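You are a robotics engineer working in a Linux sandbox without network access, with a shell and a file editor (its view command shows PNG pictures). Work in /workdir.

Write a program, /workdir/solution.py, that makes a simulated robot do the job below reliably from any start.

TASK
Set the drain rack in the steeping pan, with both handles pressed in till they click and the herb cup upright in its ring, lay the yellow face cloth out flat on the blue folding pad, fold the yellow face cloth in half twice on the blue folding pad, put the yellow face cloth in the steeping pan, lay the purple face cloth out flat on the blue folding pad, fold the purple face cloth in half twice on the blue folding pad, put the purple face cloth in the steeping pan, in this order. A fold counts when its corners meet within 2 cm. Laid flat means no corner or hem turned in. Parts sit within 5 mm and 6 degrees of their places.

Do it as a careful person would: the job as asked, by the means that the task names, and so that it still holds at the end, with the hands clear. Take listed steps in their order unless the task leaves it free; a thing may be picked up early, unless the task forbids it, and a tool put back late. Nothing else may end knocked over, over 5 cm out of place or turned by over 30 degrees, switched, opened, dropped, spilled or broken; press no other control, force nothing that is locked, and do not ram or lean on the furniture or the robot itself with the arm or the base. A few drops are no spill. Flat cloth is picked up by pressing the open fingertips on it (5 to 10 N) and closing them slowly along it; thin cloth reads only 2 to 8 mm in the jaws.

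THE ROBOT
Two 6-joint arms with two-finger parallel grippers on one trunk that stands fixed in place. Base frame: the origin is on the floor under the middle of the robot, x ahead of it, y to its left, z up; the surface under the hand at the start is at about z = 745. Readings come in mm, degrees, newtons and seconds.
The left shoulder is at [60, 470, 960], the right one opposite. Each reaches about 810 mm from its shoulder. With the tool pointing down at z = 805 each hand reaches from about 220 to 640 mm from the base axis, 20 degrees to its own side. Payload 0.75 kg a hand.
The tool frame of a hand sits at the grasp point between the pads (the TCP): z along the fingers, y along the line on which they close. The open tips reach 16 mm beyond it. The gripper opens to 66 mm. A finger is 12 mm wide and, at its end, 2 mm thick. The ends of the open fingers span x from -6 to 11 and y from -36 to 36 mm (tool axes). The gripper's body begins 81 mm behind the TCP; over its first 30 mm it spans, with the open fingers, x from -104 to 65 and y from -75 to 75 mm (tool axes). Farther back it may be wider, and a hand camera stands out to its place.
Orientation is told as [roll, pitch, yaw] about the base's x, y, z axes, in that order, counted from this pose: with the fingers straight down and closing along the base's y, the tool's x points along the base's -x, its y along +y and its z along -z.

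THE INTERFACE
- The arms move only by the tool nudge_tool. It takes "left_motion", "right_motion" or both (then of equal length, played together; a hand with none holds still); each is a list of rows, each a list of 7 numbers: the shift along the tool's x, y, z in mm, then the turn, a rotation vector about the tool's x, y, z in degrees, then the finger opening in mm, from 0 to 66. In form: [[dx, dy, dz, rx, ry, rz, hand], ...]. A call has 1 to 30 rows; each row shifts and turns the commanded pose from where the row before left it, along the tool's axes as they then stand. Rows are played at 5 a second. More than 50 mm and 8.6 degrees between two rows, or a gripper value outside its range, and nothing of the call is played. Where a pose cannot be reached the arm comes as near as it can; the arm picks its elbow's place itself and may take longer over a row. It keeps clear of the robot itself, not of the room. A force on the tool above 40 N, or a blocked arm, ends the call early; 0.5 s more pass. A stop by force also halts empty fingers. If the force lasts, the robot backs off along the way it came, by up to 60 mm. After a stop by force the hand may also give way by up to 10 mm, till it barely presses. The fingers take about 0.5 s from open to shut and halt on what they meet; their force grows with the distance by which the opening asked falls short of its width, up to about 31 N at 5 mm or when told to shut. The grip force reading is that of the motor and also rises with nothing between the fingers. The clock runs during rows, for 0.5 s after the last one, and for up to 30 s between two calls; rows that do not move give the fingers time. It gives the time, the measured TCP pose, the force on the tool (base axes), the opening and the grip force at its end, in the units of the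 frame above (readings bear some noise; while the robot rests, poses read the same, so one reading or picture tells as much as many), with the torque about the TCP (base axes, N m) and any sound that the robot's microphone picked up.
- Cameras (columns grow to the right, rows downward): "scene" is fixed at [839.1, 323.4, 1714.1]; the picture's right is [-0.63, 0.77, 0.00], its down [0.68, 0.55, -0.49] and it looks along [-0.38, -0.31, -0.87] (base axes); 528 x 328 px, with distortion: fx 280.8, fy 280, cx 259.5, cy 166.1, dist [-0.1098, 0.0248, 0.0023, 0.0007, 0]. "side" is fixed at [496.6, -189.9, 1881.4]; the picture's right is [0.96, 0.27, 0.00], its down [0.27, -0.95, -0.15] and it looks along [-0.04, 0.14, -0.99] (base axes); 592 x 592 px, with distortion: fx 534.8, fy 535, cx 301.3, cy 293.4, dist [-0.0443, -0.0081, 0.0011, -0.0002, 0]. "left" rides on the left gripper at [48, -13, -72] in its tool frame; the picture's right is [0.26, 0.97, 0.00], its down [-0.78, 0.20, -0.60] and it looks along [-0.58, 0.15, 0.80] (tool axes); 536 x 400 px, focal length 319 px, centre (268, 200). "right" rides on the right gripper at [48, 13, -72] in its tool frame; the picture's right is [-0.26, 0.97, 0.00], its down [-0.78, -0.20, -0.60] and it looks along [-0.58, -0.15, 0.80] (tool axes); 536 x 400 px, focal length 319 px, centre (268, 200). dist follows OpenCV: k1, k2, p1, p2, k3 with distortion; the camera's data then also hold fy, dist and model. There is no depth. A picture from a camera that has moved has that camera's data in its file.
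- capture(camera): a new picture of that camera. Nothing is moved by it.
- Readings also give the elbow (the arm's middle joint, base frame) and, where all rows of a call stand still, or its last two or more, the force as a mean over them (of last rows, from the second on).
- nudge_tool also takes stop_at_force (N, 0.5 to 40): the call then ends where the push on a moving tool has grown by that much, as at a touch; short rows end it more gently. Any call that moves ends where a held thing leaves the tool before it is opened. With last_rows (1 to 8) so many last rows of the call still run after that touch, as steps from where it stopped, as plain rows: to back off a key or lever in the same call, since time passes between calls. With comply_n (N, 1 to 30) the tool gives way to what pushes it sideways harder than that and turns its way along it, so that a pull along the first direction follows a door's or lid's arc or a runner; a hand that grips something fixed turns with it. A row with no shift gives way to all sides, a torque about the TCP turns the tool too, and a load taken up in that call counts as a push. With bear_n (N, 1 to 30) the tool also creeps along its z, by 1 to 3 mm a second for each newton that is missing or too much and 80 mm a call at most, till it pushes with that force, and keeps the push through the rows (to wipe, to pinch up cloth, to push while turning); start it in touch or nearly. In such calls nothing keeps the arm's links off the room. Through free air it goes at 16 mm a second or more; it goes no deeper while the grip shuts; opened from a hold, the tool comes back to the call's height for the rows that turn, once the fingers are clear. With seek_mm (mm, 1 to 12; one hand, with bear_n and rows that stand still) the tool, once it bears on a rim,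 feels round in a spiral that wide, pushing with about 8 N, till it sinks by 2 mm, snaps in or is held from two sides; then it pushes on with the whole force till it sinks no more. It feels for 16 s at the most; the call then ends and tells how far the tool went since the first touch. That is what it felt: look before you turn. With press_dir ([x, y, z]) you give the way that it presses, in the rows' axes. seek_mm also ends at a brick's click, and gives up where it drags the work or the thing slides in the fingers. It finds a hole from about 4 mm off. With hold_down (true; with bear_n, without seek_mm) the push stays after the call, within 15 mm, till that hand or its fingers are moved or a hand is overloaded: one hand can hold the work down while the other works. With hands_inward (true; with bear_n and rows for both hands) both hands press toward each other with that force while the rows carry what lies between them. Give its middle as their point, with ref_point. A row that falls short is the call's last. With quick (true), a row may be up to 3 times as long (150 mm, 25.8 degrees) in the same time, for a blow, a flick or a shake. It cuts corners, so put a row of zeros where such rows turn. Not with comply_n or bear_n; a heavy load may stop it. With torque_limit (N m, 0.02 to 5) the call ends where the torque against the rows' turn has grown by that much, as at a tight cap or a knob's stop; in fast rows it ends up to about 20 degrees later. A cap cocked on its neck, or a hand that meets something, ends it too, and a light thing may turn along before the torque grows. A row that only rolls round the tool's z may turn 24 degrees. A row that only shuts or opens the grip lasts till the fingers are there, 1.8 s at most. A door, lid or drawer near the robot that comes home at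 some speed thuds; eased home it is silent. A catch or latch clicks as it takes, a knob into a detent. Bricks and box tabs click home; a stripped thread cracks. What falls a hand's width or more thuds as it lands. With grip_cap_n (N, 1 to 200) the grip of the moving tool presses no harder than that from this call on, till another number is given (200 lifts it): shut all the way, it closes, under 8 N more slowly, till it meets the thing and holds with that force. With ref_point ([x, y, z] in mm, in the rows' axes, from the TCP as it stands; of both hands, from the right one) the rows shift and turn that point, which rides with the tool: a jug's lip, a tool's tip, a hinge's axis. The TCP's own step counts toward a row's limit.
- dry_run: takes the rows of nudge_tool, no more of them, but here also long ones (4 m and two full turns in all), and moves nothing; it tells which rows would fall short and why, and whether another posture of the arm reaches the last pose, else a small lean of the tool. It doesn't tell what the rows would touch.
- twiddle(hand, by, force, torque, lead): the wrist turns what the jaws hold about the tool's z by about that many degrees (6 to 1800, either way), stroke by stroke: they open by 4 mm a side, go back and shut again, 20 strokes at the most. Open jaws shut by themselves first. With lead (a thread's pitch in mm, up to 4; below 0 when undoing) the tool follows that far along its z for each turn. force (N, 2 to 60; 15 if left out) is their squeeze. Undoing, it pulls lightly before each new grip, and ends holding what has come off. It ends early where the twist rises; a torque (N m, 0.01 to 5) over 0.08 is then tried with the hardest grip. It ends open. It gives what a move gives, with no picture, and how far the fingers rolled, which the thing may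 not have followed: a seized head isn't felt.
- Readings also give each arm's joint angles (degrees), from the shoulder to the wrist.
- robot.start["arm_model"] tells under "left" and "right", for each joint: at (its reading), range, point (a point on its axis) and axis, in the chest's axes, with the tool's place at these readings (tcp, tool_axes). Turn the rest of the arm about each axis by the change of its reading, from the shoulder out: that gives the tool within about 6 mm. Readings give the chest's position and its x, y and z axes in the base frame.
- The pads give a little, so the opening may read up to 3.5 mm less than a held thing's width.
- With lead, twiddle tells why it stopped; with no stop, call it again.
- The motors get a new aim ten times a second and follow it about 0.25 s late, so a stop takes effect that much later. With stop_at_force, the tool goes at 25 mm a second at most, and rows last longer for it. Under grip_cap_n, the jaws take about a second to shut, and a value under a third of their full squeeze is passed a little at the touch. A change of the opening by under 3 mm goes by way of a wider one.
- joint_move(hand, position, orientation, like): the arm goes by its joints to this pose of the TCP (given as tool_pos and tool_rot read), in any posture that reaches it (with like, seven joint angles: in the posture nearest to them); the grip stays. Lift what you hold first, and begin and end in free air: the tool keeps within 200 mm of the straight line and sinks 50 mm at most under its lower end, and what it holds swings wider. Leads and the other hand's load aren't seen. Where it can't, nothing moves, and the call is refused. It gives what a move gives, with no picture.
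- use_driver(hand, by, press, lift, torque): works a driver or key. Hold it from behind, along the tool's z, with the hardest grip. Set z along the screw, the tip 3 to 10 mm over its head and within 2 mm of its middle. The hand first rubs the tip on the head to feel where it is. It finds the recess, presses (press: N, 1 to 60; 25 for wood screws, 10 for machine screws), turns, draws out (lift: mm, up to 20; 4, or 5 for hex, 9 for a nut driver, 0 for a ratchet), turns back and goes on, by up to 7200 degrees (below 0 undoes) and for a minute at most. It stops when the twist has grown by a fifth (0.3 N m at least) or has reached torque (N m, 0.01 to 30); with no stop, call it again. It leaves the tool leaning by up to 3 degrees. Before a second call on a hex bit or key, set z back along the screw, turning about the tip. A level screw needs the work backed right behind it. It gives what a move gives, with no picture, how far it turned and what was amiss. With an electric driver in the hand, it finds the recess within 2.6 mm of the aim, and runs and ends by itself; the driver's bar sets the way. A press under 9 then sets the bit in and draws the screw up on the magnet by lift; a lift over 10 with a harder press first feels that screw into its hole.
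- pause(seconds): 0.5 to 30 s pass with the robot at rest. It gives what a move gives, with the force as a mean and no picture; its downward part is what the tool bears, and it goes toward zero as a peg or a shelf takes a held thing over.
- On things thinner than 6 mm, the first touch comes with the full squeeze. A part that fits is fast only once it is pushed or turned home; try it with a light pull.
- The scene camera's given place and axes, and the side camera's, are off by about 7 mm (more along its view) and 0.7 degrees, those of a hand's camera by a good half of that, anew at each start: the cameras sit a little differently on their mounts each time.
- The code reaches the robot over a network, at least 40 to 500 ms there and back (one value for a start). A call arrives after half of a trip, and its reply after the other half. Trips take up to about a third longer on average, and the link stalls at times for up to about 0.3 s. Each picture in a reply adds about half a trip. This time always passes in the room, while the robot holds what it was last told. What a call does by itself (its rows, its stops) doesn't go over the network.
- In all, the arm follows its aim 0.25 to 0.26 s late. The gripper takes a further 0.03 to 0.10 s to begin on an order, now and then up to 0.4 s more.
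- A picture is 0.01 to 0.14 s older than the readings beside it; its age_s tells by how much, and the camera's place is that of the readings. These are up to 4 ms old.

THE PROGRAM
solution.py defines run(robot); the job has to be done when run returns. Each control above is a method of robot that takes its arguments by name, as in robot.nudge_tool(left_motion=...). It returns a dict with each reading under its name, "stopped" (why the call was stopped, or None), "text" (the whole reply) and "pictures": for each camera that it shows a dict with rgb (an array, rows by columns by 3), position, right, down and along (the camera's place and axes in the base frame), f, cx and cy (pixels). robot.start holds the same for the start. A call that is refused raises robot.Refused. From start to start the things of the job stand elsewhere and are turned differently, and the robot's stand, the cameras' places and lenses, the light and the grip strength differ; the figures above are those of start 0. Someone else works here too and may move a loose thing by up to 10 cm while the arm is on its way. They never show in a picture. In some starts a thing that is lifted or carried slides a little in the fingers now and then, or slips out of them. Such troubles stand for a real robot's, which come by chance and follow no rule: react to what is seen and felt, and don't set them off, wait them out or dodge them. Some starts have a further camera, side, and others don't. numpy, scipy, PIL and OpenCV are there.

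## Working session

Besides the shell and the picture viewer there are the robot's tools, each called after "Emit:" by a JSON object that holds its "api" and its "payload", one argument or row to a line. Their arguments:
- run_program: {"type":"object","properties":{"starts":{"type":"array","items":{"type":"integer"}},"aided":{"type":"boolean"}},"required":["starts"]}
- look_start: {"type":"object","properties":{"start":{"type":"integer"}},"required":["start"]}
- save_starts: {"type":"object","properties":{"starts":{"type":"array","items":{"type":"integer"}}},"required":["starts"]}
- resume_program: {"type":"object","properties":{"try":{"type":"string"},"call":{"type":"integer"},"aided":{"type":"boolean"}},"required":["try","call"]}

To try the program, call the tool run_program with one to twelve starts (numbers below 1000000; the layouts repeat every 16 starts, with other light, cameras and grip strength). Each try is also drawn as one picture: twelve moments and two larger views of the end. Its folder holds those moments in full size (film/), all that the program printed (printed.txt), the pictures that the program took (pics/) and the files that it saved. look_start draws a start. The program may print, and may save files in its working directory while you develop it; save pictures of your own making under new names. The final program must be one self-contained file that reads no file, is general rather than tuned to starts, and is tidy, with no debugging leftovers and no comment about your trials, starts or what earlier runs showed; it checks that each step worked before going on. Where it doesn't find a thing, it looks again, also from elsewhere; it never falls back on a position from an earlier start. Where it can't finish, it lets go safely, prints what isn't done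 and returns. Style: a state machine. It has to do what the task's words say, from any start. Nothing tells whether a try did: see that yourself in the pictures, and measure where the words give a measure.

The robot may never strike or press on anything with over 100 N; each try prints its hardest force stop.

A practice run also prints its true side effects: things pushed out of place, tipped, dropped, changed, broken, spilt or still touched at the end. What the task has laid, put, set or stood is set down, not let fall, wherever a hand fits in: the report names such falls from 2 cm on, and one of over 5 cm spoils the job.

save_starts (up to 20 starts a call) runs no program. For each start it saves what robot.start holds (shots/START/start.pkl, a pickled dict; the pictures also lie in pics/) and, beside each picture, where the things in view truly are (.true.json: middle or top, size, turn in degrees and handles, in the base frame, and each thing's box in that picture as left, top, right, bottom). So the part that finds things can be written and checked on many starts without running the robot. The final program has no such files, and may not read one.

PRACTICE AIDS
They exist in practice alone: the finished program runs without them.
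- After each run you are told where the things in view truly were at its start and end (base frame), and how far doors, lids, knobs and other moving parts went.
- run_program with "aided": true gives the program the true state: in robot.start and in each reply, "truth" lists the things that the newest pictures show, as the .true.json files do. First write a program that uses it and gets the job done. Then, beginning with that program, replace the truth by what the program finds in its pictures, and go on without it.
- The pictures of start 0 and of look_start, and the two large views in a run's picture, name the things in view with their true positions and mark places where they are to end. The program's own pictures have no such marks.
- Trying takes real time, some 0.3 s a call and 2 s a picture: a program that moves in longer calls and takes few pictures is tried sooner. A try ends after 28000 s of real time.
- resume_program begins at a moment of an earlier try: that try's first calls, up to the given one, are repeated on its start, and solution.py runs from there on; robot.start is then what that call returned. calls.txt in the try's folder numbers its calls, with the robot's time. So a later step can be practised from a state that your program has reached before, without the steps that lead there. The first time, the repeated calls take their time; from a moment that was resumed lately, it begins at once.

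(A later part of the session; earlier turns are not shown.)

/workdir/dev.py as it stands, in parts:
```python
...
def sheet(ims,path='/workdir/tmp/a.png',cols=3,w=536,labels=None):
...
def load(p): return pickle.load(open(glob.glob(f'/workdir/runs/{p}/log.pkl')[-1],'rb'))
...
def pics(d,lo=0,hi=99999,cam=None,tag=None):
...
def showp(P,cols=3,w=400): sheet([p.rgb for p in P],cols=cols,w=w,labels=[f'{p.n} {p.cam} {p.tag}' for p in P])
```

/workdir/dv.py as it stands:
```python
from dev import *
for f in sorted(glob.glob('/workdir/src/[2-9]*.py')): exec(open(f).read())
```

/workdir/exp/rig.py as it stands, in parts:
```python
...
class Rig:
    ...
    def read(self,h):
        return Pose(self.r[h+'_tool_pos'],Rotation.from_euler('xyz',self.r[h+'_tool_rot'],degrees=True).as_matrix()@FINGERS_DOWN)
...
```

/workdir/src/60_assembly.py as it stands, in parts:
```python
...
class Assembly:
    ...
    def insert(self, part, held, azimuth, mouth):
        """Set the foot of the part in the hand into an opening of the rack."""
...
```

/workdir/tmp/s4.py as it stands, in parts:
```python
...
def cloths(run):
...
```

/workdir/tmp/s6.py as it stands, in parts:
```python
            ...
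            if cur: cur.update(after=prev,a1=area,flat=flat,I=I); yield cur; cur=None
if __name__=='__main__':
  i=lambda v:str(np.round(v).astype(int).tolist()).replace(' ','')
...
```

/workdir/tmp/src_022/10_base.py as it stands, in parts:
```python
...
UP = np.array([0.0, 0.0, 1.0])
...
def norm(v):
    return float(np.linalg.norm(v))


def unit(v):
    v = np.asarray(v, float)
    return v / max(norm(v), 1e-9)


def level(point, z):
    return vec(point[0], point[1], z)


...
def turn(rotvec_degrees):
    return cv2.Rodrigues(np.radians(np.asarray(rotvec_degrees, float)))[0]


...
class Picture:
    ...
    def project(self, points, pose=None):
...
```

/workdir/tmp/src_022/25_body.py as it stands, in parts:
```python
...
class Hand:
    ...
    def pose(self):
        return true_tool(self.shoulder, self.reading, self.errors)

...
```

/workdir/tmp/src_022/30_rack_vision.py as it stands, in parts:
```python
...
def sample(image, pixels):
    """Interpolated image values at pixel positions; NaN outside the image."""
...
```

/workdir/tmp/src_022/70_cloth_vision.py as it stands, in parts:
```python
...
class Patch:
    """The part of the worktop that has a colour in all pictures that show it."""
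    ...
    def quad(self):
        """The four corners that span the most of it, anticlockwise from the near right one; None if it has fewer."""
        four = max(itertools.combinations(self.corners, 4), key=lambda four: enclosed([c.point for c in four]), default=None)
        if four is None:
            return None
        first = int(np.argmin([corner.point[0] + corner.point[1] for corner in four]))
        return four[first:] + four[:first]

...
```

View /workdir/tmp/a.png

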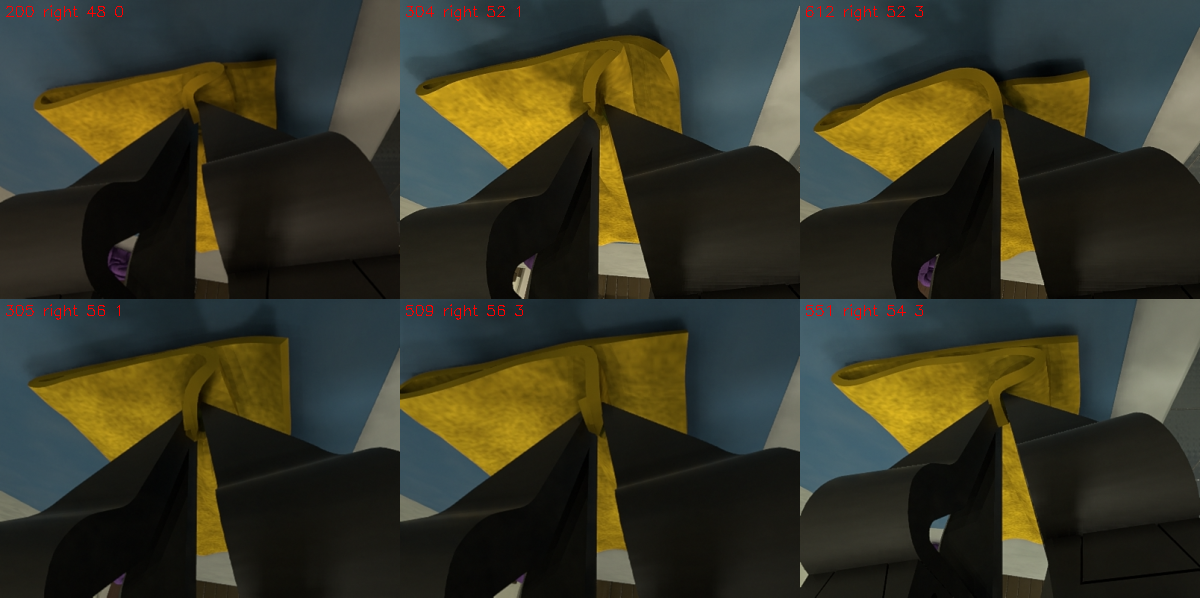

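```bash
cd /workdir; ./cl 024 48 . 170 | tail -75 | head -42; echo; ./cl 024 55 . 170 | tail -14
```

```text
 P l scoop skew 30 roll 12 spot [580,124] az -62 span 44 lean 36 off [0,2,1] F [9,-2,10] shut [0,4,-1] jaw 1
 P r scoop skew 20 roll 12 spot [567,-113] az 67 span 44 lean 36 off [-1,0,0] F [19,8,6] shut [-4,-0,-2] jaw 3
 C pinched [577,139,765 323,147,766 311,-123,754 556,-128,763] sides [254,270,245,267] open 0 top 774
 E l [350,138,771] err [0,0,3] F [-2,3,2] way 0 tilt 20 1
 E r [335,-106,771] err [0,1,3] F [-6,-6,1] way 0 tilt 20 3
 C held [351,141,776 321,149,762 311,-123,756 339,-117,780] sides [34,272,37,258] open 0 top 790
I [565] fold1 area 51 flat False unseen 0 [289,-126 431,-127 441,143 296,141] [9,9,8,8]
 C [298,143,752 317,149,756 311,-123,752 293,-128,761] sides [20,272,20,271] open 0 top 767
> fold_twice [565] t=1074 
 P l scoop skew 0 roll 0 spot [365,129] az 0 span 48 lean 12 off [-2,1,1] F [-1,1,18] shut [-0,3,-2] jaw 5
 C pinched [300,144,772 322,147,770 311,-123,752 293,-127,761] sides [22,270,20,271] open 0 top 787
 HEM [288,-84] guess [290,-85]
 C mid [301,187,776 324,190,772 310,-84,752 293,-84,762] sides [23,275,19,271] open 0 top 790
 E l [359,-53,777] err [0,0,-1] F [0,-1,-0] way 1 tilt 21 5
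 C held [301,-80,786 322,-65,785 310,-84,752 292,-84,762] sides [25,39,20,25] open 0 top 812
I [588] fold2 area 27 flat False unseen 0 [291,-85 451,-67 442,45 295,44] [6,0,5,5]
 C [300,-91,771 320,-76,771 310,-85,752 292,-84,763] sides [25,23,21,13] open 0 top 793
 SPREAD 29
> stow [588] t=1116 
 P r scoop skew 0 roll 0 spot [357,-62] az 6 span 66 lean 12 off [1,1,1] F [2,-0,11] shut [-1,-0,-4] jaw 13
 C pinched [307,-102,783 319,-74,807 313,-85,767 298,-94,772] sides [38,41,18,16] open 0 top 810
 E r [382,-47,768] err [0,0,-0] F [-0,-2,-1] way 0 tilt 26 13
 C held [332,-80,776 345,-54,797 339,-64,758 323,-72,766] sides [35,40,19,15] open 0 top 802
I [601] stowed area 26 flat False unseen 0 [318,-79 478,-67 477,45 324,48] [6,5,5,6]
 C [324,-85,765 344,-71,774 337,-71,752 320,-75,759] sides [26,23,18,12] open 0 top 787
== cloth yellow v1 B v2 d v3 x
I [604] open area 26 flat False unseen 0 [319,-80 478,-68 477,47 325,48] [6,6,6,4]
 C [324,-85,765 344,-71,774 337,-71,752 320,-75,759] sides [26,23,18,12] open 0 top 787
> hang [604] t=1144 
 P l corner [319,-80] 90 neat 6 hem 1 rel -45 tab 26 spot [333,-69] az -89 span 44 lean 20 off [2,-0,5] F [2,-2,16] shut [7,-1,7] jaw 7
I [618] open area 23 flat False unseen 0 None None
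 C [448,277,751 445,266,748 461,63,756 445,252,765] sides [11,203,189,28] open 0 top 810
> hang [618] t=1173 
 P l corner [512,161] 85 neat 9 hem 1 rel 45 tab 26 spot [492,162] az -59 span 44 lean 12 off [-0,1,1] F [4,1,14] shut [-2,-3,2] jaw 6
I [636] open area 11 flat False unseen 0 [373,558 424,719 327,722 330,614] [0,6,0,0]
 C [349,609,960 304,644,927 381,675,729 325,720,736] sides [65,214,72,251] open 0 top 1043
> hang [636] t=1208 
 P l corner [424,719] 80 neat 6 hem 1 rel 49 tab 26 spot [424,698] az 0 span 44 lean 12 off [-13,-11,-29] F [3,2,6] shut [-15,-11,-33] jaw 2
I [656] open area 9 flat False unseen 0 [349,561 410,715 352,720 327,617] [0,3,0,0]
 C [338,607,958 301,653,921 377,665,731 334,724,736] sides [69,204,73,250] open 0 top 1043
> hang [656] t=1246 
 P l corner [410,715] 79 neat 3 hem 1 rel 50 tab 26 spot [416,696] az 0 span 44 lean 12 off [-11,-8,-28] F [2,1,5] shut [-13,-9,-30] jaw 2

 P l corner [596,167] 87 neat 7 hem 1 rel -36 tab 26 spot [583,151] az -74 span 44 lean 36 off [0,3,1] F [20,-8,-1] shut [-5,0,2] jaw 3
 P r corner [609,-116] 94 neat 8 hem 1 rel 10 tab 26 spot [595,-107] az 57 span 44 lean 36 off [-2,-2,-0] F [19,10,-3] shut [-5,0,0] jaw 3
 # 540 nudge_tool 1195 stopped in row 16 (right hand): the held thing left the tool; the commanded pose is now the measured one []
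 E l [352,147,771] err [2,2,9] F [-4,5,-1] way 0 tilt 21 3
 E r [349,-116,766] err [-0,-1,4] F [-6,-5,-3] way 0 tilt 20 1
I [546] open area 41 flat False unseen 0 [368,146 613,45 668,97 634,229] [0,4,5,4]
 C [488,194,752 425,69,752 380,85,787 450,259,752] sides [139,59,190,75] open 0 top 805
> hang [546] t=1207 
 P l corner [368,146] 41 neat 0 hem 1 rel 42 tab 26 spot [392,139] az -41 span 44 lean 12 off [4,1,10] F [-0,2,25] shut [0,-2,9] jaw 6
I [560] open area 8 flat False unseen 0 [565,53 604,93 533,236 519,181] [3,7,0,0]
 C [495,-16,752 417,99,790 474,215,815 411,56,764] sides [144,131,178,111] open 0 top 815
> hang [560] t=1237 
 P l corner [604,93] 101 neat 7 hem 1 rel 54 tab 26 spot [588,94] az -39 span 44 lean 32 off [1,4,2] F [6,-2,12] shut [-1,-2,3] jaw 3
NOT FLAT
```

```bash
cd /workdir; cat > tmp/t1.py <<'E'
from dv import *
P=pics('024_start48',615,660)
for p in P: print(p.n,p.cam,p.tag,{k:(v['p'].round(),round(v['opening'])) for k,v in p.e['hands'].items()})
Q=pics('024_start55',540,600)
showp(P[:8]+Q[:4],4,300)
E
timeout 200 ./py tmp/t1.py; sed -n '618,637p' runs/024_start48/calls.txt | cut -c1-160; ls runs/024_start48 runs/024_start48/film
```

```text
617 left open {'left': (array([ 282.,  194., 1091.]), 66), 'right': (array([ 276.,  -70., 1052.]), 66)}
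618 right open {'left': (array([ 282.,  194., 1091.]), 66), 'right': (array([ 276.,  -70., 1052.]), 66)}
626 right hang {'left': (array([ 445.,   27., 1179.]), 4), 'right': (array([ 198., -219., 1096.]), 66)}
631 left open {'left': (array([ 291.,  204., 1096.]), 66), 'right': (array([ 279.,  -51., 1051.]), 66)}
632 right open {'left': (array([ 291.,  204., 1096.]), 66), 'right': (array([ 279.,  -51., 1051.]), 66)}
634 left open {'left': (array([ 454.,  512., 1045.]), 66), 'right': (array([ 300., -329., 1062.]), 66)}
636 left open {'left': (array([ 345.,  657., 1060.]), 66), 'right': (array([ 300., -330., 1060.]), 66)}
646 right hang {'left': (array([ 447.,   28., 1185.]), 2), 'right': (array([ 196., -220., 1098.]), 66)}
651 left open {'left': (array([ 288.,  201., 1101.]), 66), 'right': (array([ 279.,  -58., 1049.]), 66)}
652 right open {'left': (array([ 288.,  201., 1101.]), 66), 'right': (array([ 279.,  -58., 1049.]), 66)}
654 left open {'left': (array([ 454.,  502., 1046.]), 66), 'right': (array([ 299., -329., 1060.]), 66)}
656 left open {'left': (array([ 348.,  656., 1059.]), 66), 'right': (array([ 300., -330., 1061.]), 66)}
618 1173.7 s capture
619 1177.1 s nudge_tool
620 1178.6 s nudge_tool
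621 1179.8 s nudge_tool
622 1182.8 s nudge_tool
623 1183.8 s nudge_tool
624 1187.2 s nudge_tool
625 1189.2 s nudge_tool
626 1189.3 s capture
627 1191.3 s nudge_tool
628 1196.8 s nudge_tool
629 1199.4 s nudge_tool
630 1201.8 s nudge_tool
631 1201.9 s capture
632 1202.0 s capture
633 1205.6 s nudge_tool
634 1205.7 s capture
635 1208.0 s nudge_tool
636 1208.1 s capture
637 1211.0 s nudge_tool
runs/024_start48:
P
calls.txt
dev.log
film
film.png
pics
printed.txt
solution.py

runs/024_start48/film:
00_0s.png
01_47s.png
02_96s.png
03_162s.png
04_248s.png
05_385s.png
06_542s.png
07_708s.png
08_877s.png
09_1088s.png
10_1348s.png
11_1609s.png
```

View /workdir/tmp/a.png

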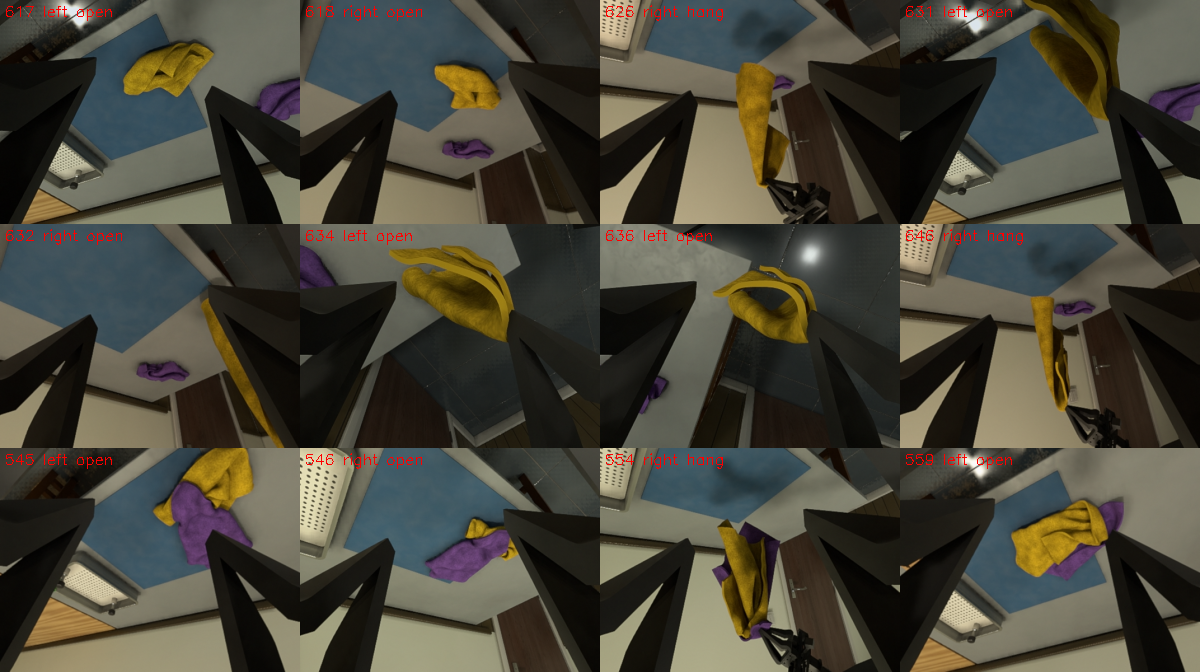

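```bash
cd /workdir; cat > tmp/t1.py <<'E'
from dv import *
P=pics('024_start48',626,660)
ims=[p.rgb[110:290,270:450] for p in P if p.n in(631,634,654)]+[p.rgb[280:400,210:350] for p in P if p.n in(626,646)]
Q=pics('021_start21',0,9999,cam=('left','right'))
print([(p.n,p.tag) for p in Q][-30:])
sheet([np.clip(i*1.6,0,255).astype(np.uint8) for i in ims],cols=5,w=260)
E
timeout 200 ./py tmp/t1.py; ./cl 021 21 . 150 | grep -n -E "^I|^>|^==" | head -50 | tail -32
```

```text
[(178, 'pinched'), (181, 'fold_once end'), (184, 'fold1'), (185, 'fold1'), (191, 'pinched'), (194, 'fold_twice end'), (197, 'fold2'), (198, 'fold2'), (204, 'pinched'), (207, 'stow end'), (210, 'stowed'), (213, 'open'), (215, 'open'), (223, 'hang'), (228, 'open'), (229, 'open'), (239, 'open'), (240, 'open'), (252, 'open'), (253, 'open'), (260, 'pinched'), (263, 'fold_once end'), (266, 'fold1'), (267, 'fold1'), (273, 'pinched'), (276, 'fold_twice end'), (279, 'fold2'), (280, 'fold2'), (282, 'fold2'), (283, 'fold2')]
3:== cloth yellow aside -8 stretch 24
4:I [134] open area 25 flat False unseen 0 [389,292 485,395 372,479 298,419] [4,1,0,5]
6:> hang [134] t=201 
9:I [148] open area 43 flat False unseen 0 [407,24 533,107 494,359 367,96] [8,4,2,0]
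11:> spread [148] t=237 
17:I [161] open area 56 flat False unseen 0 [399,-163 582,43 362,209 367,-124] [8,8,0,0]
19:> spread [161] t=264 
24:I [172] open area 97 flat True unseen 0 [346,-90 622,-106 622,167 352,173] [9,7,7,7]
27:> fold_once [172] t=293 
34:I [185] fold1 area 47 flat False unseen 0 [344,-94 479,-99 471,173 336,171] [8,9,8,6]
36:> fold_twice [185] t=319 
41:I [198] fold2 area 25 flat False unseen 0 [344,-94 482,-97 484,35 351,40] [8,2,8,8]
44:> stow [198] t=351 
51:== cloth purple aside -12 stretch 18
52:I [215] open area 33 flat False unseen 0 [628,383 758,290 777,479 666,523] [4,1,8,6]
54:> hang [215] t=383 
56:I [229] open area 44 flat False unseen 0 [385,13 486,-28 566,195 434,260] [6,8,1,0]
58:> spread [229] t=413 
63:I [240] open area 100 flat False unseen 0 [346,-90 625,-98 620,186 352,172] [9,6,7,4]
65:> spread [240] t=437 
71:I [253] open area 100 flat True unseen 0 [361,-143 636,-136 630,142 353,126] [5,8,8,8]
74:> fold_once [253] t=469 
81:I [267] fold1 area 49 flat False unseen 0 [369,-143 506,-138 480,134 351,129] [6,9,7,9]
83:> fold_twice [267] t=493 
```

View /workdir/tmp/a.png

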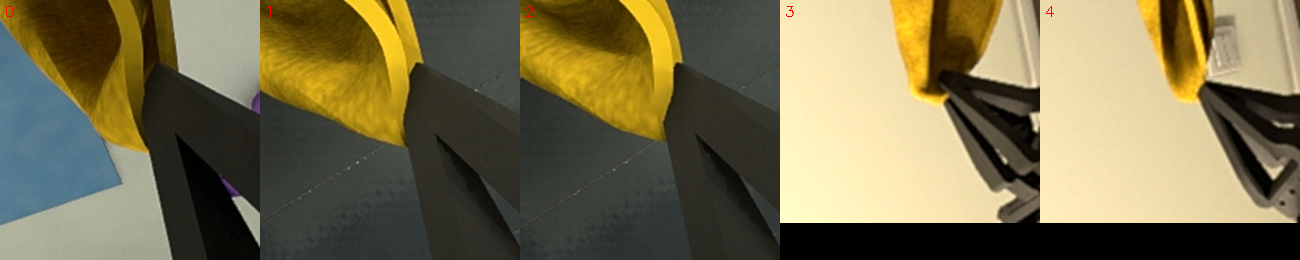

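```bash
cd /workdir; timeout 100 ./py tmp/s4.py 024 | grep -v "p v" | cut -c1-175 | sed 's/flat ne//' | grep "y "; cat > tmp/s10.py <<'E'
import re,sys,glob,numpy as np
R=[]
for run in sys.argv[1:]:
  for f in sorted(glob.glob(f'/workdir/runs/{run}_start*/dev.log')):
    L=open(f).read().split('\n'); col='yellow'
    for k,l in enumerate(L[:-1]):
        if l.startswith('== cloth'): col=l.split()[2]
        m=re.match(r'I \[(\d+)\] open area (\d+) flat (\w+) unseen (\d+) (\[\[.*\]\]) (\[.*\])',l)
        c=re.match(r'  C \w* (\[\[.*\]\]) sides (\[.*\]) open (\S+) top (\S+)',L[k+1])
        if m and c and int(m[2])>85 and col=='yellow':
            q=np.array(eval(m[5])); s=np.linalg.norm(q-np.roll(q,1,0),axis=1); C=np.array(eval(c[1])); ts=np.linalg.norm((C-np.roll(C,1,0))[:,:2],axis=1)
            R.append((f.split('/')[-2],int(m[1]),int(m[2]),m[3][0],int(s.min()),int(s.max()),min(eval(m[6])),c[3],int(ts.min()),int(C[:,2].max()-752),int(float(c[4])-752)))
print(len(R))
from collections import Counter
import pickle; pickle.dump(R,open('/workdir/tmp/flat.pkl','wb'))
for fl in 'TF':
    X=[r for r in R if r[3]==fl]; print(fl,len(X),sorted(Counter(r[7] for r in X).items()))
X=sorted([r for r in R if r[3]=='F' and r[2]>=94],key=lambda r:r[8])
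for r in X[::max(1,len(X)//30)]: print(*r)
E
./py tmp/s10.py 023 024
```

```text
48y B e x (334,-115) hems 272,277 sk-12 |F1 R[-15,-8] L[-20,-13] |fo [-17,0 0,-9 15,9] <33> |st [-17,-5 -1,-14 9,3] <27> jaws 3.8,8.8
48y C a y (328,-122) hems 273,277 sk-20 |F1 R[-7,-5] L[-16,-9] |fo [-7,0 9,-10 21,8] <29> |st [-21,-14 -10,-28 2,-17] <29> jaws 4.3,12.5
48y D b z (323,-99) hems 267,279 sk-14 |F1 R[3,-5] L[0,-5] |fo [3,2 18,-12 20,5] <21> |st [39,-54 20,-59 18,-43] <66> jaws 3.7,6.7
48y A c w (307,-117) hems 264,279 sk+14 |F1 R[-18,-5] L[-19,-6] |fo [-18,1 -10,-6 10,9] <29> |st [-17,-4 -13,-14 7,0] <24> jaws 5.6,13.4
50y D b x (285,-56) hems 274,275 sk+0 |F1 R[70,-8] L[41,-11] |fo [-7,-5 -10,15 8,22] <30> |st [-21,-12 -19,-6 -39,132] <145> jaws 4.8,6.9
50y A c y (293,-89) hems 273,274 sk+3 |F1 R[3,5] L[-2,3] |fo [2,7 9,-5 8,21] <26> |st [-9,-3 -3,-17 -7,3] <20> jaws 3.8,9.9
52y B d y (297,-60) hems 273,277 sk-3 |F1 R[9,-12] L[0,-15] |fo [6,1 7,-6 0,14] <21> |st [3,-2 3,-8 -7,9] <19> jaws 4.0,13.0
52y C e z (297,-85) hems 271,278 sk-2 |F1 R[44,4] L[31,-3] |fo [-26,4 -41,18 -23,47] <52> |st [-2,52 12,4 20,134] <135> jaws 3.9,2.5
52y D a w (293,-64) hems 274,277 sk+4 |F1 R[-7,-11] L[-23,-20] |fo [-4,-5 15,-5 39,11] <45> |st [-10,-12 8,-12 27,10] <43> jaws 4.6,11.7
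52y B c y (294,-82) hems 269,276 sk-25 |F1 R[23,-13] L[-4,-15] |fo [20,-5 -6,1 -1,15] <29> |st [19,-23 -4,-19 -2,-4] <29> jaws 3.8,9.4
53p C e y (336,-126) hems 270,278 sk-3 |F1 R[4,-8] L[-1,-7] |fo [6,-4 14,-7 7,11] <19> |st [-13,-5 -8,-19 -17,-2] <20> jaws 3.9,8.8
54y D a y (326,-124) hems 274,279 sk+1 |F1 R[5,-1] L[9,-8] |fo [9,7 16,0 3,21] <24> |st [6,2 14,-9 -1,13] <26> jaws 5.4,9.5
54y A b z (326,-114) hems 272,273 sk-6 |F1 R[15,-8] L[-2,-7] |fo [13,-4 17,-10 10,13] <24> |st [23,-54 22,-69 10,-44] <72> jaws 3.7,6.2
54y B c w (326,-123) hems 273,278 sk+6 |F1 R[7,-6] L[-3,-5] |fo [7,7 11,-14 17,7] <21> |st [5,0 9,-23 6,-5] <24> jaws 4.1,8.5
54y C d x (330,-109) hems 266,274 sk-17 |F1 R[44,11] L[48,4] |fo [0,42 41,-21 -47,161] <202> |st [-22,111 48,1 13,149] <152> jaws 4.5,2.6
54y D e y (324,-123) hems 271,278 sk-1 |F1 R[-5,-4] L[-18,-13] |fo [-3,-3 14,-10 27,8] <31> |st [-6,-4 9,-13 20,2] <26> jaws 3.8,13.3
56y B c z (293,-156) hems 271,275 sk-11 |F1 R[22,-11] L[-5,-12] |fo [20,-3 14,-11 14,4] <20> |st [36,-69 29,-70 26,-49] <77> jaws 4.2,6.0
56y C d w (297,-163) hems 274,278 sk-14 |F1 R[44,2] L[46,-1] |fo [42,8 35,-19 11,27] <51> |st [-14,16 -10,-10 -44,8] <44> jaws 6.4,10.6
56y D e x (301,-153) hems 269,277 sk-35 |F1 R[38,0] L[56,0] |fo [-9,0 43,-6 -5,15] <52> |st [-35,-1 6,3 -38,14] <45> jaws 3.6,8.1
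56y A a y (294,-166) hems 271,278 sk+3 |F1 R[-7,-1] L[5,-4] |fo [-7,1 10,-14 3,2] <22> |st [-20,-11 -2,-26 -15,-10] <26> jaws 9.2,8.1
56y B b z (292,-146) hems 271,277 sk-1 |F1 R[-11,-4] L[-24,-7] |fo [-11,0 -1,-3 17,14] <31> |st [-5,-45 -18,-36 -3,-19] <45> jaws 4.9,7.8
58y D e z (273,-67) hems 269,275 sk+8 |F1 R[7,-11] L[-30,-14] |fo [7,-8 9,0 35,11] <36> jaws 4.1,0.2
58y A a w (279,-76) hems 269,277 sk+9 |F1 R[-6,3] L[-29,3] |fo [-8,8 -1,7 27,34] <43> |st [-13,8 -5,5 24,40] <48> jaws 10.3,9.0
246
T 155 [('0.96', 1), ('0.97', 2), ('0.98', 4), ('0.99', 21), ('1.0', 127)]
F 91 [('0.88', 1), ('0.89', 1), ('0.9', 2), ('0.93', 3), ('0.94', 3), ('0.95', 12), ('0.96', 1), ('0.97', 3), ('0.98', 11), ('0.99', 19), ('1.0', 35)]
023_start42 241 94 F 238 279 4 0.98 218 16 21
023_start45 250 94 F 252 275 0 0.97 251 15 24
023_start41 390 95 F 255 279 4 0.98 255 14 14
024_start50 553 97 F 258 284 6 0.99 260 16 16
023_start38 332 97 F 257 278 2 1.0 261 15 15
024_start50 524 98 F 259 282 7 1.0 261 14 14
023_start37 386 97 F 258 275 3 1.0 262 17 17
023_start41 259 96 F 259 276 4 0.99 262 18 18
024_start50 472 98 F 260 282 6 0.99 262 15 15
023_start36 215 97 F 261 282 4 0.99 263 14 14
023_start38 365 98 F 259 277 6 1.0 263 12 12
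023_start43 223 98 F 261 276 4 1.0 263 15 15
024_start50 498 98 F 261 284 6 0.99 263 15 15
024_start50 627 98 F 262 283 7 0.99 263 15 15
023_start40 372 96 F 261 281 5 1.0 264 11 11
023_start38 391 98 F 262 277 4 0.99 265 14 14
024_start50 568 98 F 261 285 5 1.0 265 14 14
023_start37 400 96 F 263 277 4 0.99 266 10 12
024_start50 424 99 F 265 281 7 1.0 266 15 15
024_start58 441 97 F 270 292 7 0.97 266 19 35
023_start39 199 98 F 261 279 7 1.0 267 8 8
023_start47 201 98 F 259 282 5 0.98 267 10 10
024_start50 592 98 F 264 286 5 0.99 267 13 13
023_start37 250 97 F 259 276 6 1.0 268 9 9
023_start39 429 98 F 264 278 7 1.0 268 13 13
024_start50 461 98 F 268 284 6 1.0 268 12 12
023_start36 313 96 F 265 281 6 0.98 269 13 13
023_start42 339 98 F 261 277 6 1.0 269 11 11
023_start44 345 97 F 264 281 7 0.99 269 13 13
024_start50 511 98 F 266 285 7 1.0 269 12 12
023_start36 302 98 F 267 283 8 0.99 270 7 10
023_start47 346 97 F 264 278 7 1.0 270 10 10
024_start50 616 99 F 266 285 6 1.0 270 11 11
023_start38 318 98 F 265 281 6 0.99 271 8 8
```

```bash
cd /workdir; ./py - <<'E'
import pickle,numpy as np
R=pickle.load(open('/workdir/tmp/flat.pkl','rb'))
for r in sorted(R,key=lambda r:r[7]):
    if float(r[7])<=0.97 and r[2]>=92: print(*r)
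E
./py - <<'E'
import pickle,numpy as np
for n in range(0,32,3):
    s=pickle.load(open(f'/workdir/shots/{n}/start.pkl','rb')); p=s['pictures']; print(n,np.round(p['scene']['position']),np.round(p['scene']['along'],2),'side' in p and np.round(p['side']['position']))
E
```

```text
023_start47 171 92 F 252 274 6 0.94 252 9 22
024_start58 541 92 F 238 277 2 0.94 247 4 44
023_start44 280 93 F 249 277 5 0.95 224 16 24
023_start45 292 92 F 245 279 6 0.95 220 11 23
024_start58 496 95 F 267 283 0 0.95 261 35 46
024_start58 510 94 F 250 274 2 0.95 246 23 42
024_start58 570 92 F 239 269 3 0.95 239 9 45
024_start58 596 92 F 246 276 5 0.95 247 9 42
024_start58 609 92 F 242 272 7 0.95 245 10 41
024_start58 673 92 F 241 277 7 0.95 244 9 46
023_start45 409 94 T 261 274 6 0.96 261 12 12
024_start58 647 92 F 240 280 7 0.96 243 8 48
023_start37 301 94 F 260 274 7 0.97 263 6 9
023_start45 222 94 T 263 275 8 0.97 266 12 12
023_start45 250 94 F 252 275 0 0.97 251 15 24
023_start45 337 95 T 265 277 7 0.97 266 14 14
024_start58 441 97 F 270 292 7 0.97 266 19 35
0 [ 839.  323. 1714.] [-0.38 -0.31 -0.87] [ 497. -190. 1881.]
3 [ 622.  694. 1416.] [-0.24 -0.76 -0.61] [ 612. -116. 1867.]
6 [ 810.  665. 1535.] [-0.39 -0.58 -0.72] [ 842.   12. 1813.]
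9 [ 675.  779. 1472.] [-0.22 -0.74 -0.64] [ 616.  -89. 2241.]
12 [ 736. -436. 1701.] [-0.36  0.43 -0.83] [ 564.  -64. 2243.]
15 [ 518. -847. 1448.] [-0.19  0.73 -0.66] [ 735.  180. 1848.]
18 [ 564.  959. 1807.] [-0.13 -0.67 -0.73] [ 474.  317. 1824.]
21 [ 589. -730. 1615.] [-0.2   0.58 -0.79] [ 493. -309. 2238.]
24 [ 731.  428. 1709.] [-0.32 -0.4  -0.86] [ 591. -313. 2218.]
27 [ 679.  673. 1510.] [-0.29 -0.62 -0.73] [ 525.  -15. 1882.]
30 [ 798. -752. 1956.] [-0.24  0.48 -0.84] [ 479.  -91. 1897.]
```

```bash
cd /workdir; cat tmp/tx.py; cat src/35_colour.py; grep -n "def parked" -A8 src/*.py; cat src/50_grasp.py
```

```text
from dv import *
import sys,time
sys.path.insert(0,'/workdir/tmp'); from s4 import cloths
def weave(p,pts):
    g=np.log(np.nan_to_num(sample(p.rgb,p.project(pts)),nan=1).astype(np.float32).max(-1)+8)
    b=cv2.GaussianBlur(g,(0,0),1.0)-cv2.GaussianBlur(g,(0,0),4)
    return np.tanh(b/(2*np.median(np.abs(b))+1e-4)).astype(np.float32)
def grid(o,u,v,n): a,b=np.meshgrid(np.arange(-n,n+1),np.arange(-n,n+1)); return o+a[...,None]*u+b[...,None]*v
def find(p0,p1,corner,u,v,guess,U,V,z,inset=32,half=24,reach=45):
    T=weave(p0,grid(corner+inset*(u+v),u,v,half)); best=[]
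    for ang in(-8,-4,0,4,8):
        R=turn(UP*ang); a,b=R@U,R@V; o=level(guess+inset*(U+V),z)
        r=cv2.matchTemplate(weave(p1,grid(o,a,b,half+reach)),T,cv2.TM_CCOEFF_NORMED); j,i=np.unravel_index(r.argmax(),r.shape)
        best.append((float(r.max()),ang,o+(i-reach-inset)*a+(j-reach-inset)*b))
    return max(best,key=lambda b:b[0])
i=lambda v:str(np.round(v).astype(int).tolist()).replace(' ','')
for D in cloths('021'):
    if 'fold2' not in D: continue
    d=f"021_start{D['s']}"; N=D['n']; col={'y':'yellow','p':'purple'}[D['head'][0]]
    P0,P1,P2=[pics(d,N[k]-1,N[k]) for k in('open','fold1','fold2')]
    q=[level(c,752) for c in D['Q']['open']]; ix=D['ix']; s=D['s']+col[0]
    for k,near,side in((1,0,2),(2,3,1)):
        u,v=unit(q[near]-q[k]),unit(q[side]-q[k])
        r=max([find(a,b,q[k],u,v,q[near],-u,v,760) for a in P0 for b in P1],key=lambda r:r[0])
        s+=f" | {r[0]:.2f} {r[1]:2d} est{i((r[2]-D['fold1'][ix[near]])[:2])} err{i((r[2]-D['fold1'][ix[k]])[:2])}"
    u,v=unit(q[2]-q[3]),unit(q[0]-q[3])
    r=max([find(a,b,q[3],u,v,q[0],u,-v,772) for a in P0 for b in P2],key=lambda r:r[0])
    s+=f" || {r[0]:.2f} {r[1]:2d} est{i((r[2]-D['fold2'][ix[0]])[:2])} err{i((r[2]-D['fold2'][ix[3]])[:2])}"
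    print(s)


# ---------------------------------------------------------------- colours and top views

TABLE_Z, PAD_Z = 745.0, 749.0
PAD_HALF = vec(185.0, 190.0)


def tints(rgb):
    """Red over green and blue over green as logarithms, and the brightness."""
    rgb = np.asarray(rgb, np.float32) + 3
    return np.log(rgb[..., 0] / rgb[..., 1]), np.log(rgb[..., 2] / rgb[..., 1]), rgb.max(-1) - 3


def likeness(rgb, colour):
    """How surely each pixel has the colour: above zero for yes."""
    red, blue, bright = tints(rgb)
    if colour == "yellow":
        margin = np.minimum((-blue - 0.98) / 0.5, (red + 0.08) / 0.2)
    elif colour == "purple":
        margin = np.minimum((blue - 0.25) / 0.25, (red - 0.12) / 0.25)
    elif colour == "blue":
        margin = np.minimum((blue - red - 0.12) / 0.25, np.minimum(-red - 0.1, blue + 0.12) / 0.12)
    else:
        margin = np.minimum((-red - 0.14) / 0.2, (-blue - 0.4) / 0.2)
    return np.clip(np.minimum(margin, (bright - 14) / 10), -1, 1)


class Chart:
    """A grid of level cells over a part of the table; rows go with y and columns with x."""

    def __init__(self, centre, half, step):
        self.step = step
        self.origin = np.asarray(centre[:2], float) - half
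        size = (2 * np.ones(2) * half / step).astype(int) + 1
        self.xy = self.origin + step * np.dstack(np.meshgrid(np.arange(size[0]), np.arange(size[1])))

    def points(self, z):
        return np.dstack([self.xy, np.full(self.xy.shape[:2], z)])

    def view(self, picture, z):
        return sample(picture.rgb, picture.project(self.points(z)))

    def cell(self, points):
        return (np.asarray(points)[..., :2] - self.origin) / self.step

    def place(self, cells):
        return self.origin + self.step * np.asarray(cells, float)


WORKTOP = Chart(vec(545, 0), vec(325, 700), 4.0)


def largest(mask):
    count, labels, stats, _ = cv2.connectedComponentsWithStats(mask.astype(np.uint8))
    return labels == 1 + np.argmax(stats[1:, 4]) if count > 1 else np.zeros(mask.shape, bool)


def disc(radius):
    return cv2.getStructuringElement(cv2.MORPH_ELLIPSE, (2 * int(radius) + 1,) * 2)


def opened(mask, radius):
    return cv2.morphologyEx(mask.astype(np.uint8), cv2.MORPH_OPEN, disc(radius)) > 0


def rough_pad(picture):
    """The middle of the blue patch on the worktop, or None."""
    blue = opened(likeness(np.nan_to_num(WORKTOP.view(picture, PAD_Z)), "blue") > 0.2, 2)
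    blue &= WORKTOP.xy[..., 0] > 265
    patch = largest(cv2.dilate(blue.astype(np.uint8), disc(12))) & blue
    if patch.sum() * WORKTOP.step ** 2 < 15000:
        return None
    xy = WORKTOP.xy[patch]
    return np.append(np.percentile(xy, [1, 99], axis=0).mean(0), PAD_Z)
src/40_calib.py:89:def parked(hand):
src/40_calib.py-90-    """A pose high at the hand's own side, clear of the pad and of the cameras' views."""
src/40_calib.py-91-    point = vec(300, hand.sign * 330, 1060)
src/40_calib.py-92-    return Pose(point, hand.aim(point, 15))
src/40_calib.py-93-
src/40_calib.py-94-
src/40_calib.py-95-def gather_sights(body, hand, rack):
src/40_calib.py-96-    """Look at the rack from several sides; gives the sights and the rack's last pose."""
src/40_calib.py-97-    sights = []


# ---------------------------------------------------------------- choosing a grasp

PADS = vec(2.5, 0.0, 6.5)
HAND_BODY = np.array([(x, y, -81) for x in (-104, -60, 0, 65) for y in (-75, -35, 0, 35, 75)]
                     + [(x, y, -62) for x in (35, 65) for y in (-35, 0, 35)], float)
FINGER_BODY = np.array([(x * widen, flare * part, z) for x in (-6, 11) for part in (0, 0.5, 1)
                        for z, flare, widen in ((17, 3, 1), (8, 10, 1.1), (0, 17, 1.2), (-15, 28, 1.5), (-40, 40, 2))])


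def gripping(point, R):
    return Pose(point - R @ PADS, R)


def clearance(pose, opening, posts):
    """The least distance of the hand from the table and from posts given as (x, y, top, radius)."""
    fingers = FINGER_BODY + vec(0, opening / 2, 0)
    points = pose.apply(np.vstack([HAND_BODY, fingers, fingers * (1, -1, 1)]))
    posts = np.reshape(posts, (-1, 4))
    gaps = np.maximum(np.linalg.norm(points[:, None, :2] - posts[:, :2], axis=2) - posts[:, 3], points[:, 2:] - posts[:, 2])
    return min(gaps.min(initial=99), points[:, 2].min() - PAD_Z - PLATE_Z)


def merit(hand, pose, opening, posts, rise=30.0):
    """How well a pose suits: clear of things, within reach also a little higher, and not twisted far."""
    margin = min(hand.margin(pose), hand.margin(pose.shifted(UP * rise)))
    twist = abs(wrap(bearing(np.cross(pose.R[:, 1], UP)) - bearing(pose.p - hand.shoulder)))
    room = clearance(pose, opening, posts)
    strain = max(hand.stretch(pose.shifted(UP * rise)) - 540, 0)
    return min(room, 14) + 3 * min(room - 4, 0) + 4 * min(margin, 0) - 0.04 * twist - 0.15 * strain


def best_azimuth(hand, point, lean, opening, posts):
    outward = bearing(point - hand.shoulder)
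    return max((merit(hand, gripping(point, tilted(azimuth, lean)), opening, posts), azimuth)
               for azimuth in outward + np.arange(-120, 121, 10.0))


def plan_transfer(hand, source, target, opening, posts):
    """One lean and two azimuths for taking an upright thing at one place and setting it at another."""
    plans = []
    for lean in range(0, 51, 5):
        (first, take), (second, put) = (best_azimuth(hand, point, lean, opening, posts) for point in (source, target))
        plans.append((first + second - 0.3 * abs(lean - 15), lean, take, put))
    return max(plans)[1:]
```

```bash
cd /workdir; cat > tmp/tx2.py <<'E'
from dv import *
import sys,time
sys.path.insert(0,'/workdir/tmp'); from s4 import cloths
def weave(p,pts):
    g=np.log(np.nan_to_num(sample(p.rgb,p.project(pts)),nan=1).astype(np.float32).max(-1)+8)
    b=cv2.GaussianBlur(g,(0,0),1.0)-cv2.GaussianBlur(g,(0,0),4)
    return np.tanh(b/(2*np.median(np.abs(b))+1e-4)).astype(np.float32)
def grid(o,u,v,n): a,b=np.meshgrid(np.arange(-n,n+1),np.arange(-n,n+1)); return o+a[...,None]*u+b[...,None]*v
def find(p0,p1,corner,u,v,guess,U,V,z,inset=32,half=24,reach=45):
    T=weave(p0,grid(corner+inset*(u+v),u,v,half)); best=[]
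    for ang in(-9,-6,-3,0,3,6,9):
        R=turn(UP*ang); a,b=R@U,R@V; o=level(guess+inset*(U+V),z)
        r=cv2.matchTemplate(weave(p1,grid(o,a,b,half+reach)),T,cv2.TM_CCOEFF_NORMED); j,i=np.unravel_index(r.argmax(),r.shape)
        best.append((float(r.max()),ang,o+(i-reach)*a+(j-reach)*b,-inset*(a+b)))
    return max(best,key=lambda b:b[0])
def cross(ps,pts):
    A=0;B=0
    for p,x in zip(ps,pts):
        d=unit(x-p.pose.p); M=np.eye(3)-np.outer(d,d); A=A+M; B=B+M@x
    return np.linalg.solve(A,B)
I=lambda v:str(np.round(v).astype(int).tolist()).replace(' ','')
if __name__=='__main__':
  run=sys.argv[1]; out=[]
  for D in cloths(run):
    if 'fold2' not in D: continue
    d=f"{run}_start{D['s']}"; N=D['n']; col={'y':'yellow','p':'purple'}[D['head'][0]]; ix=D['ix']; o=D['open'][ix]
    if abs(np.linalg.norm(o[0]-o[3])-275)>20: continue
    P0,P1,P2=[pics(d,N[k]-1,N[k]) for k in('open','fold1','fold2')]
    if min(map(len,(P0,P1,P2)))<2: continue
    q=[c.point+(0,0,1) for c in Patch(P0,col).quad()]; s=D['s']+col[0]; off=np.median(o[:,:2]-np.array(q)[:,:2],0)
    for k,near,side,P,key,z in((1,0,2,P1,'fold1',761),(2,3,1,P1,'fold1',761),(3,0,2,P2,'fold2',774)):
        if key=='fold1': u,v=unit(q[near]-q[k]),unit(q[side]-q[k]); U,V=-u,v; g=q[near]
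        else: u,v=unit(q[2]-q[3]),unit(q[0]-q[3]); U,V=u,-v; g=level(D['Q']['fold2'][0],z)
        cam=0 if k>1 else 1
        R=[find(P0[cam],b,q[k],u,v,g,U,V,z) for b in P]; t=D[key][ix[k]][:2]-off
        X=cross(P,[r[2] for r in R]); own=R[cam if key=='fold1' else 1]; arm=(R[0][3]+R[1][3])/2
        s+=f" | {R[0][0]:.2f} {R[1][0]:.2f} a{own[1]:2d} mono{I((own[2]+own[3])[:2]-t)} st{I((X+arm)[:2]-t)} z{X[2]-752:.0f}/{D[key][ix[k]][2]-752:.0f}"
    print(s)
E
timeout 500 ./py tmp/tx2.py 024
```

```text
48y | 0.32 0.33 a 9 mono[9,-3] st[6,0] z4/0 | 0.30 0.33 a 6 mono[-4,-27] st[-3,-28] z6/9 | 0.54 0.55 a 3 mono[-3,-1] st[-1,0] z18/19
48y | 0.61 0.57 a 0 mono[-3,-1] st[-2,-1] z7/12 | 0.30 0.34 a-3 mono[-11,7] st[8,0] z20/-4 | 0.74 0.75 a 9 mono[-4,-2] st[-2,0] z17/20
48y | 0.73 0.77 a 6 mono[4,-1] st[5,0] z6/7 | 0.64 0.65 a 3 mono[-3,-2] st[0,-1] z7/16 | 0.44 0.43 a 9 mono[-3,-2] st[-2,-1] z18/17
48y | 0.45 0.45 a-3 mono[4,-21] st[4,-21] z8/9 | 0.56 0.55 a 9 mono[49,23] st[15,23] z22/0 | 0.66 0.60 a 0 mono[-2,1] st[0,2] z18/19
49p | 0.33 0.24 a 3 mono[45,34] st[30,22] z69/10 | 0.32 0.24 a 9 mono[62,52] st[38,47] z1/7 | 0.76 0.68 a 3 mono[4,-3] st[5,-1] z18/18
50y | 0.23 0.25 a 9 mono[-57,-18] st[-22,14] z-73/11 | 0.33 0.33 a-9 mono[-74,65] st[-61,63] z-3/22 | 0.75 0.68 a 0 mono[-6,1] st[-4,3] z19/21
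50y | 0.29 0.27 a-9 mono[21,16] st[21,16] z8/11 | 0.32 0.32 a 9 mono[12,-3] st[12,-3] z9/12 | 0.71 0.65 a 3 mono[-2,-1] st[-1,0] z18/18
52y | 0.45 0.45 a 6 mono[2,-5] st[2,-5] z8/13 | 0.41 0.31 a 0 mono[1,6] st[2,6] z8/10 | 0.59 0.50 a 0 mono[1,-2] st[1,0] z20/20
52y | 0.34 0.32 a 6 mono[-28,-34] st[-42,-36] z19/12 | 0.29 0.26 a 9 mono[-19,21] st[-13,26] z-3/26 | 0.75 0.65 a-9 mono[-1,-1] st[-1,-1] z21/12
52y | 0.39 0.34 a 3 mono[-5,-4] st[-5,-4] z8/12 | 0.34 0.38 a 9 mono[-8,24] st[12,20] z5/1 | 0.33 0.34 a 3 mono[-7,21] st[-19,13] z40/26
52y | 0.45 0.45 a 6 mono[1,0] st[2,0] z8/6 | 0.72 0.60 a 6 mono[2,-2] st[3,-1] z8/5 | 0.81 0.70 a 0 mono[-3,-1] st[-1,0] z19/15
53p | 0.25 0.27 a 0 mono[29,1] st[31,1] z6/8 | 0.29 0.35 a-9 mono[42,33] st[18,28] z12/15 | 0.70 0.62 a 0 mono[-3,-5] st[0,-4] z17/14
54y | 0.26 0.28 a-9 mono[15,-19] st[30,-19] z-15/9 | 0.25 0.29 a 9 mono[-12,22] st[-13,24] z30/17 | 0.61 0.52 a 0 mono[-4,-2] st[-1,-2] z18/14
54y | 0.33 0.35 a 9 mono[-33,-25] st[8,-9] z-14/12 | 0.27 0.32 a-3 mono[22,-5] st[5,-3] z28/8 | 0.63 0.65 a 0 mono[-2,0] st[1,1] z18/22
54y | 0.28 0.27 a 9 mono[2,-10] st[-1,-5] z14/9 | 0.27 0.29 a 6 mono[38,13] st[40,14] z-2/5 | 0.44 0.29 a-3 mono[24,-19] st[24,-16] z-2/26
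54y | 0.35 0.21 a-9 mono[-24,-12] st[-55,-23] z39/29 | 0.27 0.30 a 9 mono[-73,11] st[-9,-4] z-57/25 | 0.28 0.28 a 6 mono[72,-170] st[54,-173] z27/-4
54y | 0.28 0.27 a 6 mono[5,47] st[-18,45] z24/15 | 0.36 0.38 a 9 mono[-5,2] st[-4,3] z9/16 | 0.55 0.68 a 9 mono[-3,1] st[-1,3] z18/24
56y | 0.68 0.70 a 6 mono[1,-2] st[2,-1] z6/5 | 0.37 0.60 a 3 mono[24,44] st[33,47] z13/4 | 0.65 0.60 a 6 mono[-2,2] st[-1,3] z19/17
56y | 0.30 0.27 a-3 mono[-69,49] st[-78,31] z77/12 | 0.25 0.31 a-3 mono[-2,-19] st[-51,-1] z61/17 | 0.56 0.51 a 3 mono[-1,0] st[-4,-6] z34/51
56y | 0.24 0.23 a 3 mono[-56,-13] st[1,7] z-71/13 | 0.24 0.30 a-6 mono[-97,22] st[-75,21] z15/14 | 0.66 0.68 a 0 mono[1,3] st[0,1] z27/24
56y | 0.45 0.40 a-9 mono[-35,63] st[-58,45] z77/12 | 0.51 0.47 a 9 mono[19,34] st[29,36] z7/9 | 0.59 0.62 a 0 mono[1,-1] st[2,0] z19/21
56y | 0.56 0.59 a 0 mono[-3,0] st[-2,0] z7/7 | 0.21 0.25 a-6 mono[4,-16] st[3,-16] z26/7 | 0.71 0.69 a 9 mono[-2,0] st[0,1] z19/18
58y | 0.32 0.33 a 9 mono[33,-10] st[27,10] z-27/12 | 0.25 0.32 a 6 mono[18,4] st[9,5] z53/0 | 0.55 0.47 a 9 mono[-7,0] st[-3,3] z16/19
58y | 0.35 0.33 a 6 mono[21,-21] st[47,-1] z-58/5 | 0.29 0.26 a 0 mono[32,-2] st[32,-3] z7/3 | 0.27 0.29 a 9 mono[1,-3] st[-9,-9] z34/19
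```

```bash
cd /workdir; cat > tmp/t2.py <<'E'
import sys; sys.path.insert(0,'/workdir/tmp')
from tx2 import *
ims=[];lab=[]
Ds=[D for D in cloths('024') if 'fold2' in D and D['head'][0]=='y']
for D in [Ds[k] for k in(0,5,11,12,19)]:
    d=f"024_start{D['s']}"; N=D['n']; ix=D['ix']
    P0,P1=[pics(d,N[k]-1,N[k]) for k in('open','fold1')]
    q=[c.point for c in Patch(P0,'yellow').quad()]; off=np.median(D['open'][ix][:,:2]-np.array(q)[:,:2],0)
    k,near,side=1,0,2; u,v=unit(q[near]-q[k]),unit(q[side]-q[k]); t=level(D['fold1'][ix[k]][:2]-off,761)
    for p,o,a in((P0[0],q[k],u),(P0[1],q[k],u),(P1[1],t,-u)):
        g=grid(o+50*(a+v),a,v,65); ims.append(np.clip(1.5*np.nan_to_num(sample(p.rgb,p.project(g))),0,255).astype(np.uint8)); lab.append(D['s']+p.cam+p.tag)
        if p is not P0[0]: ims.append(127+127*weave(p,g)); lab.append('')
sheet(ims,cols=5,w=200,labels=lab)
E
timeout 200 ./py tmp/t2.py
```

```text
(no output)
```

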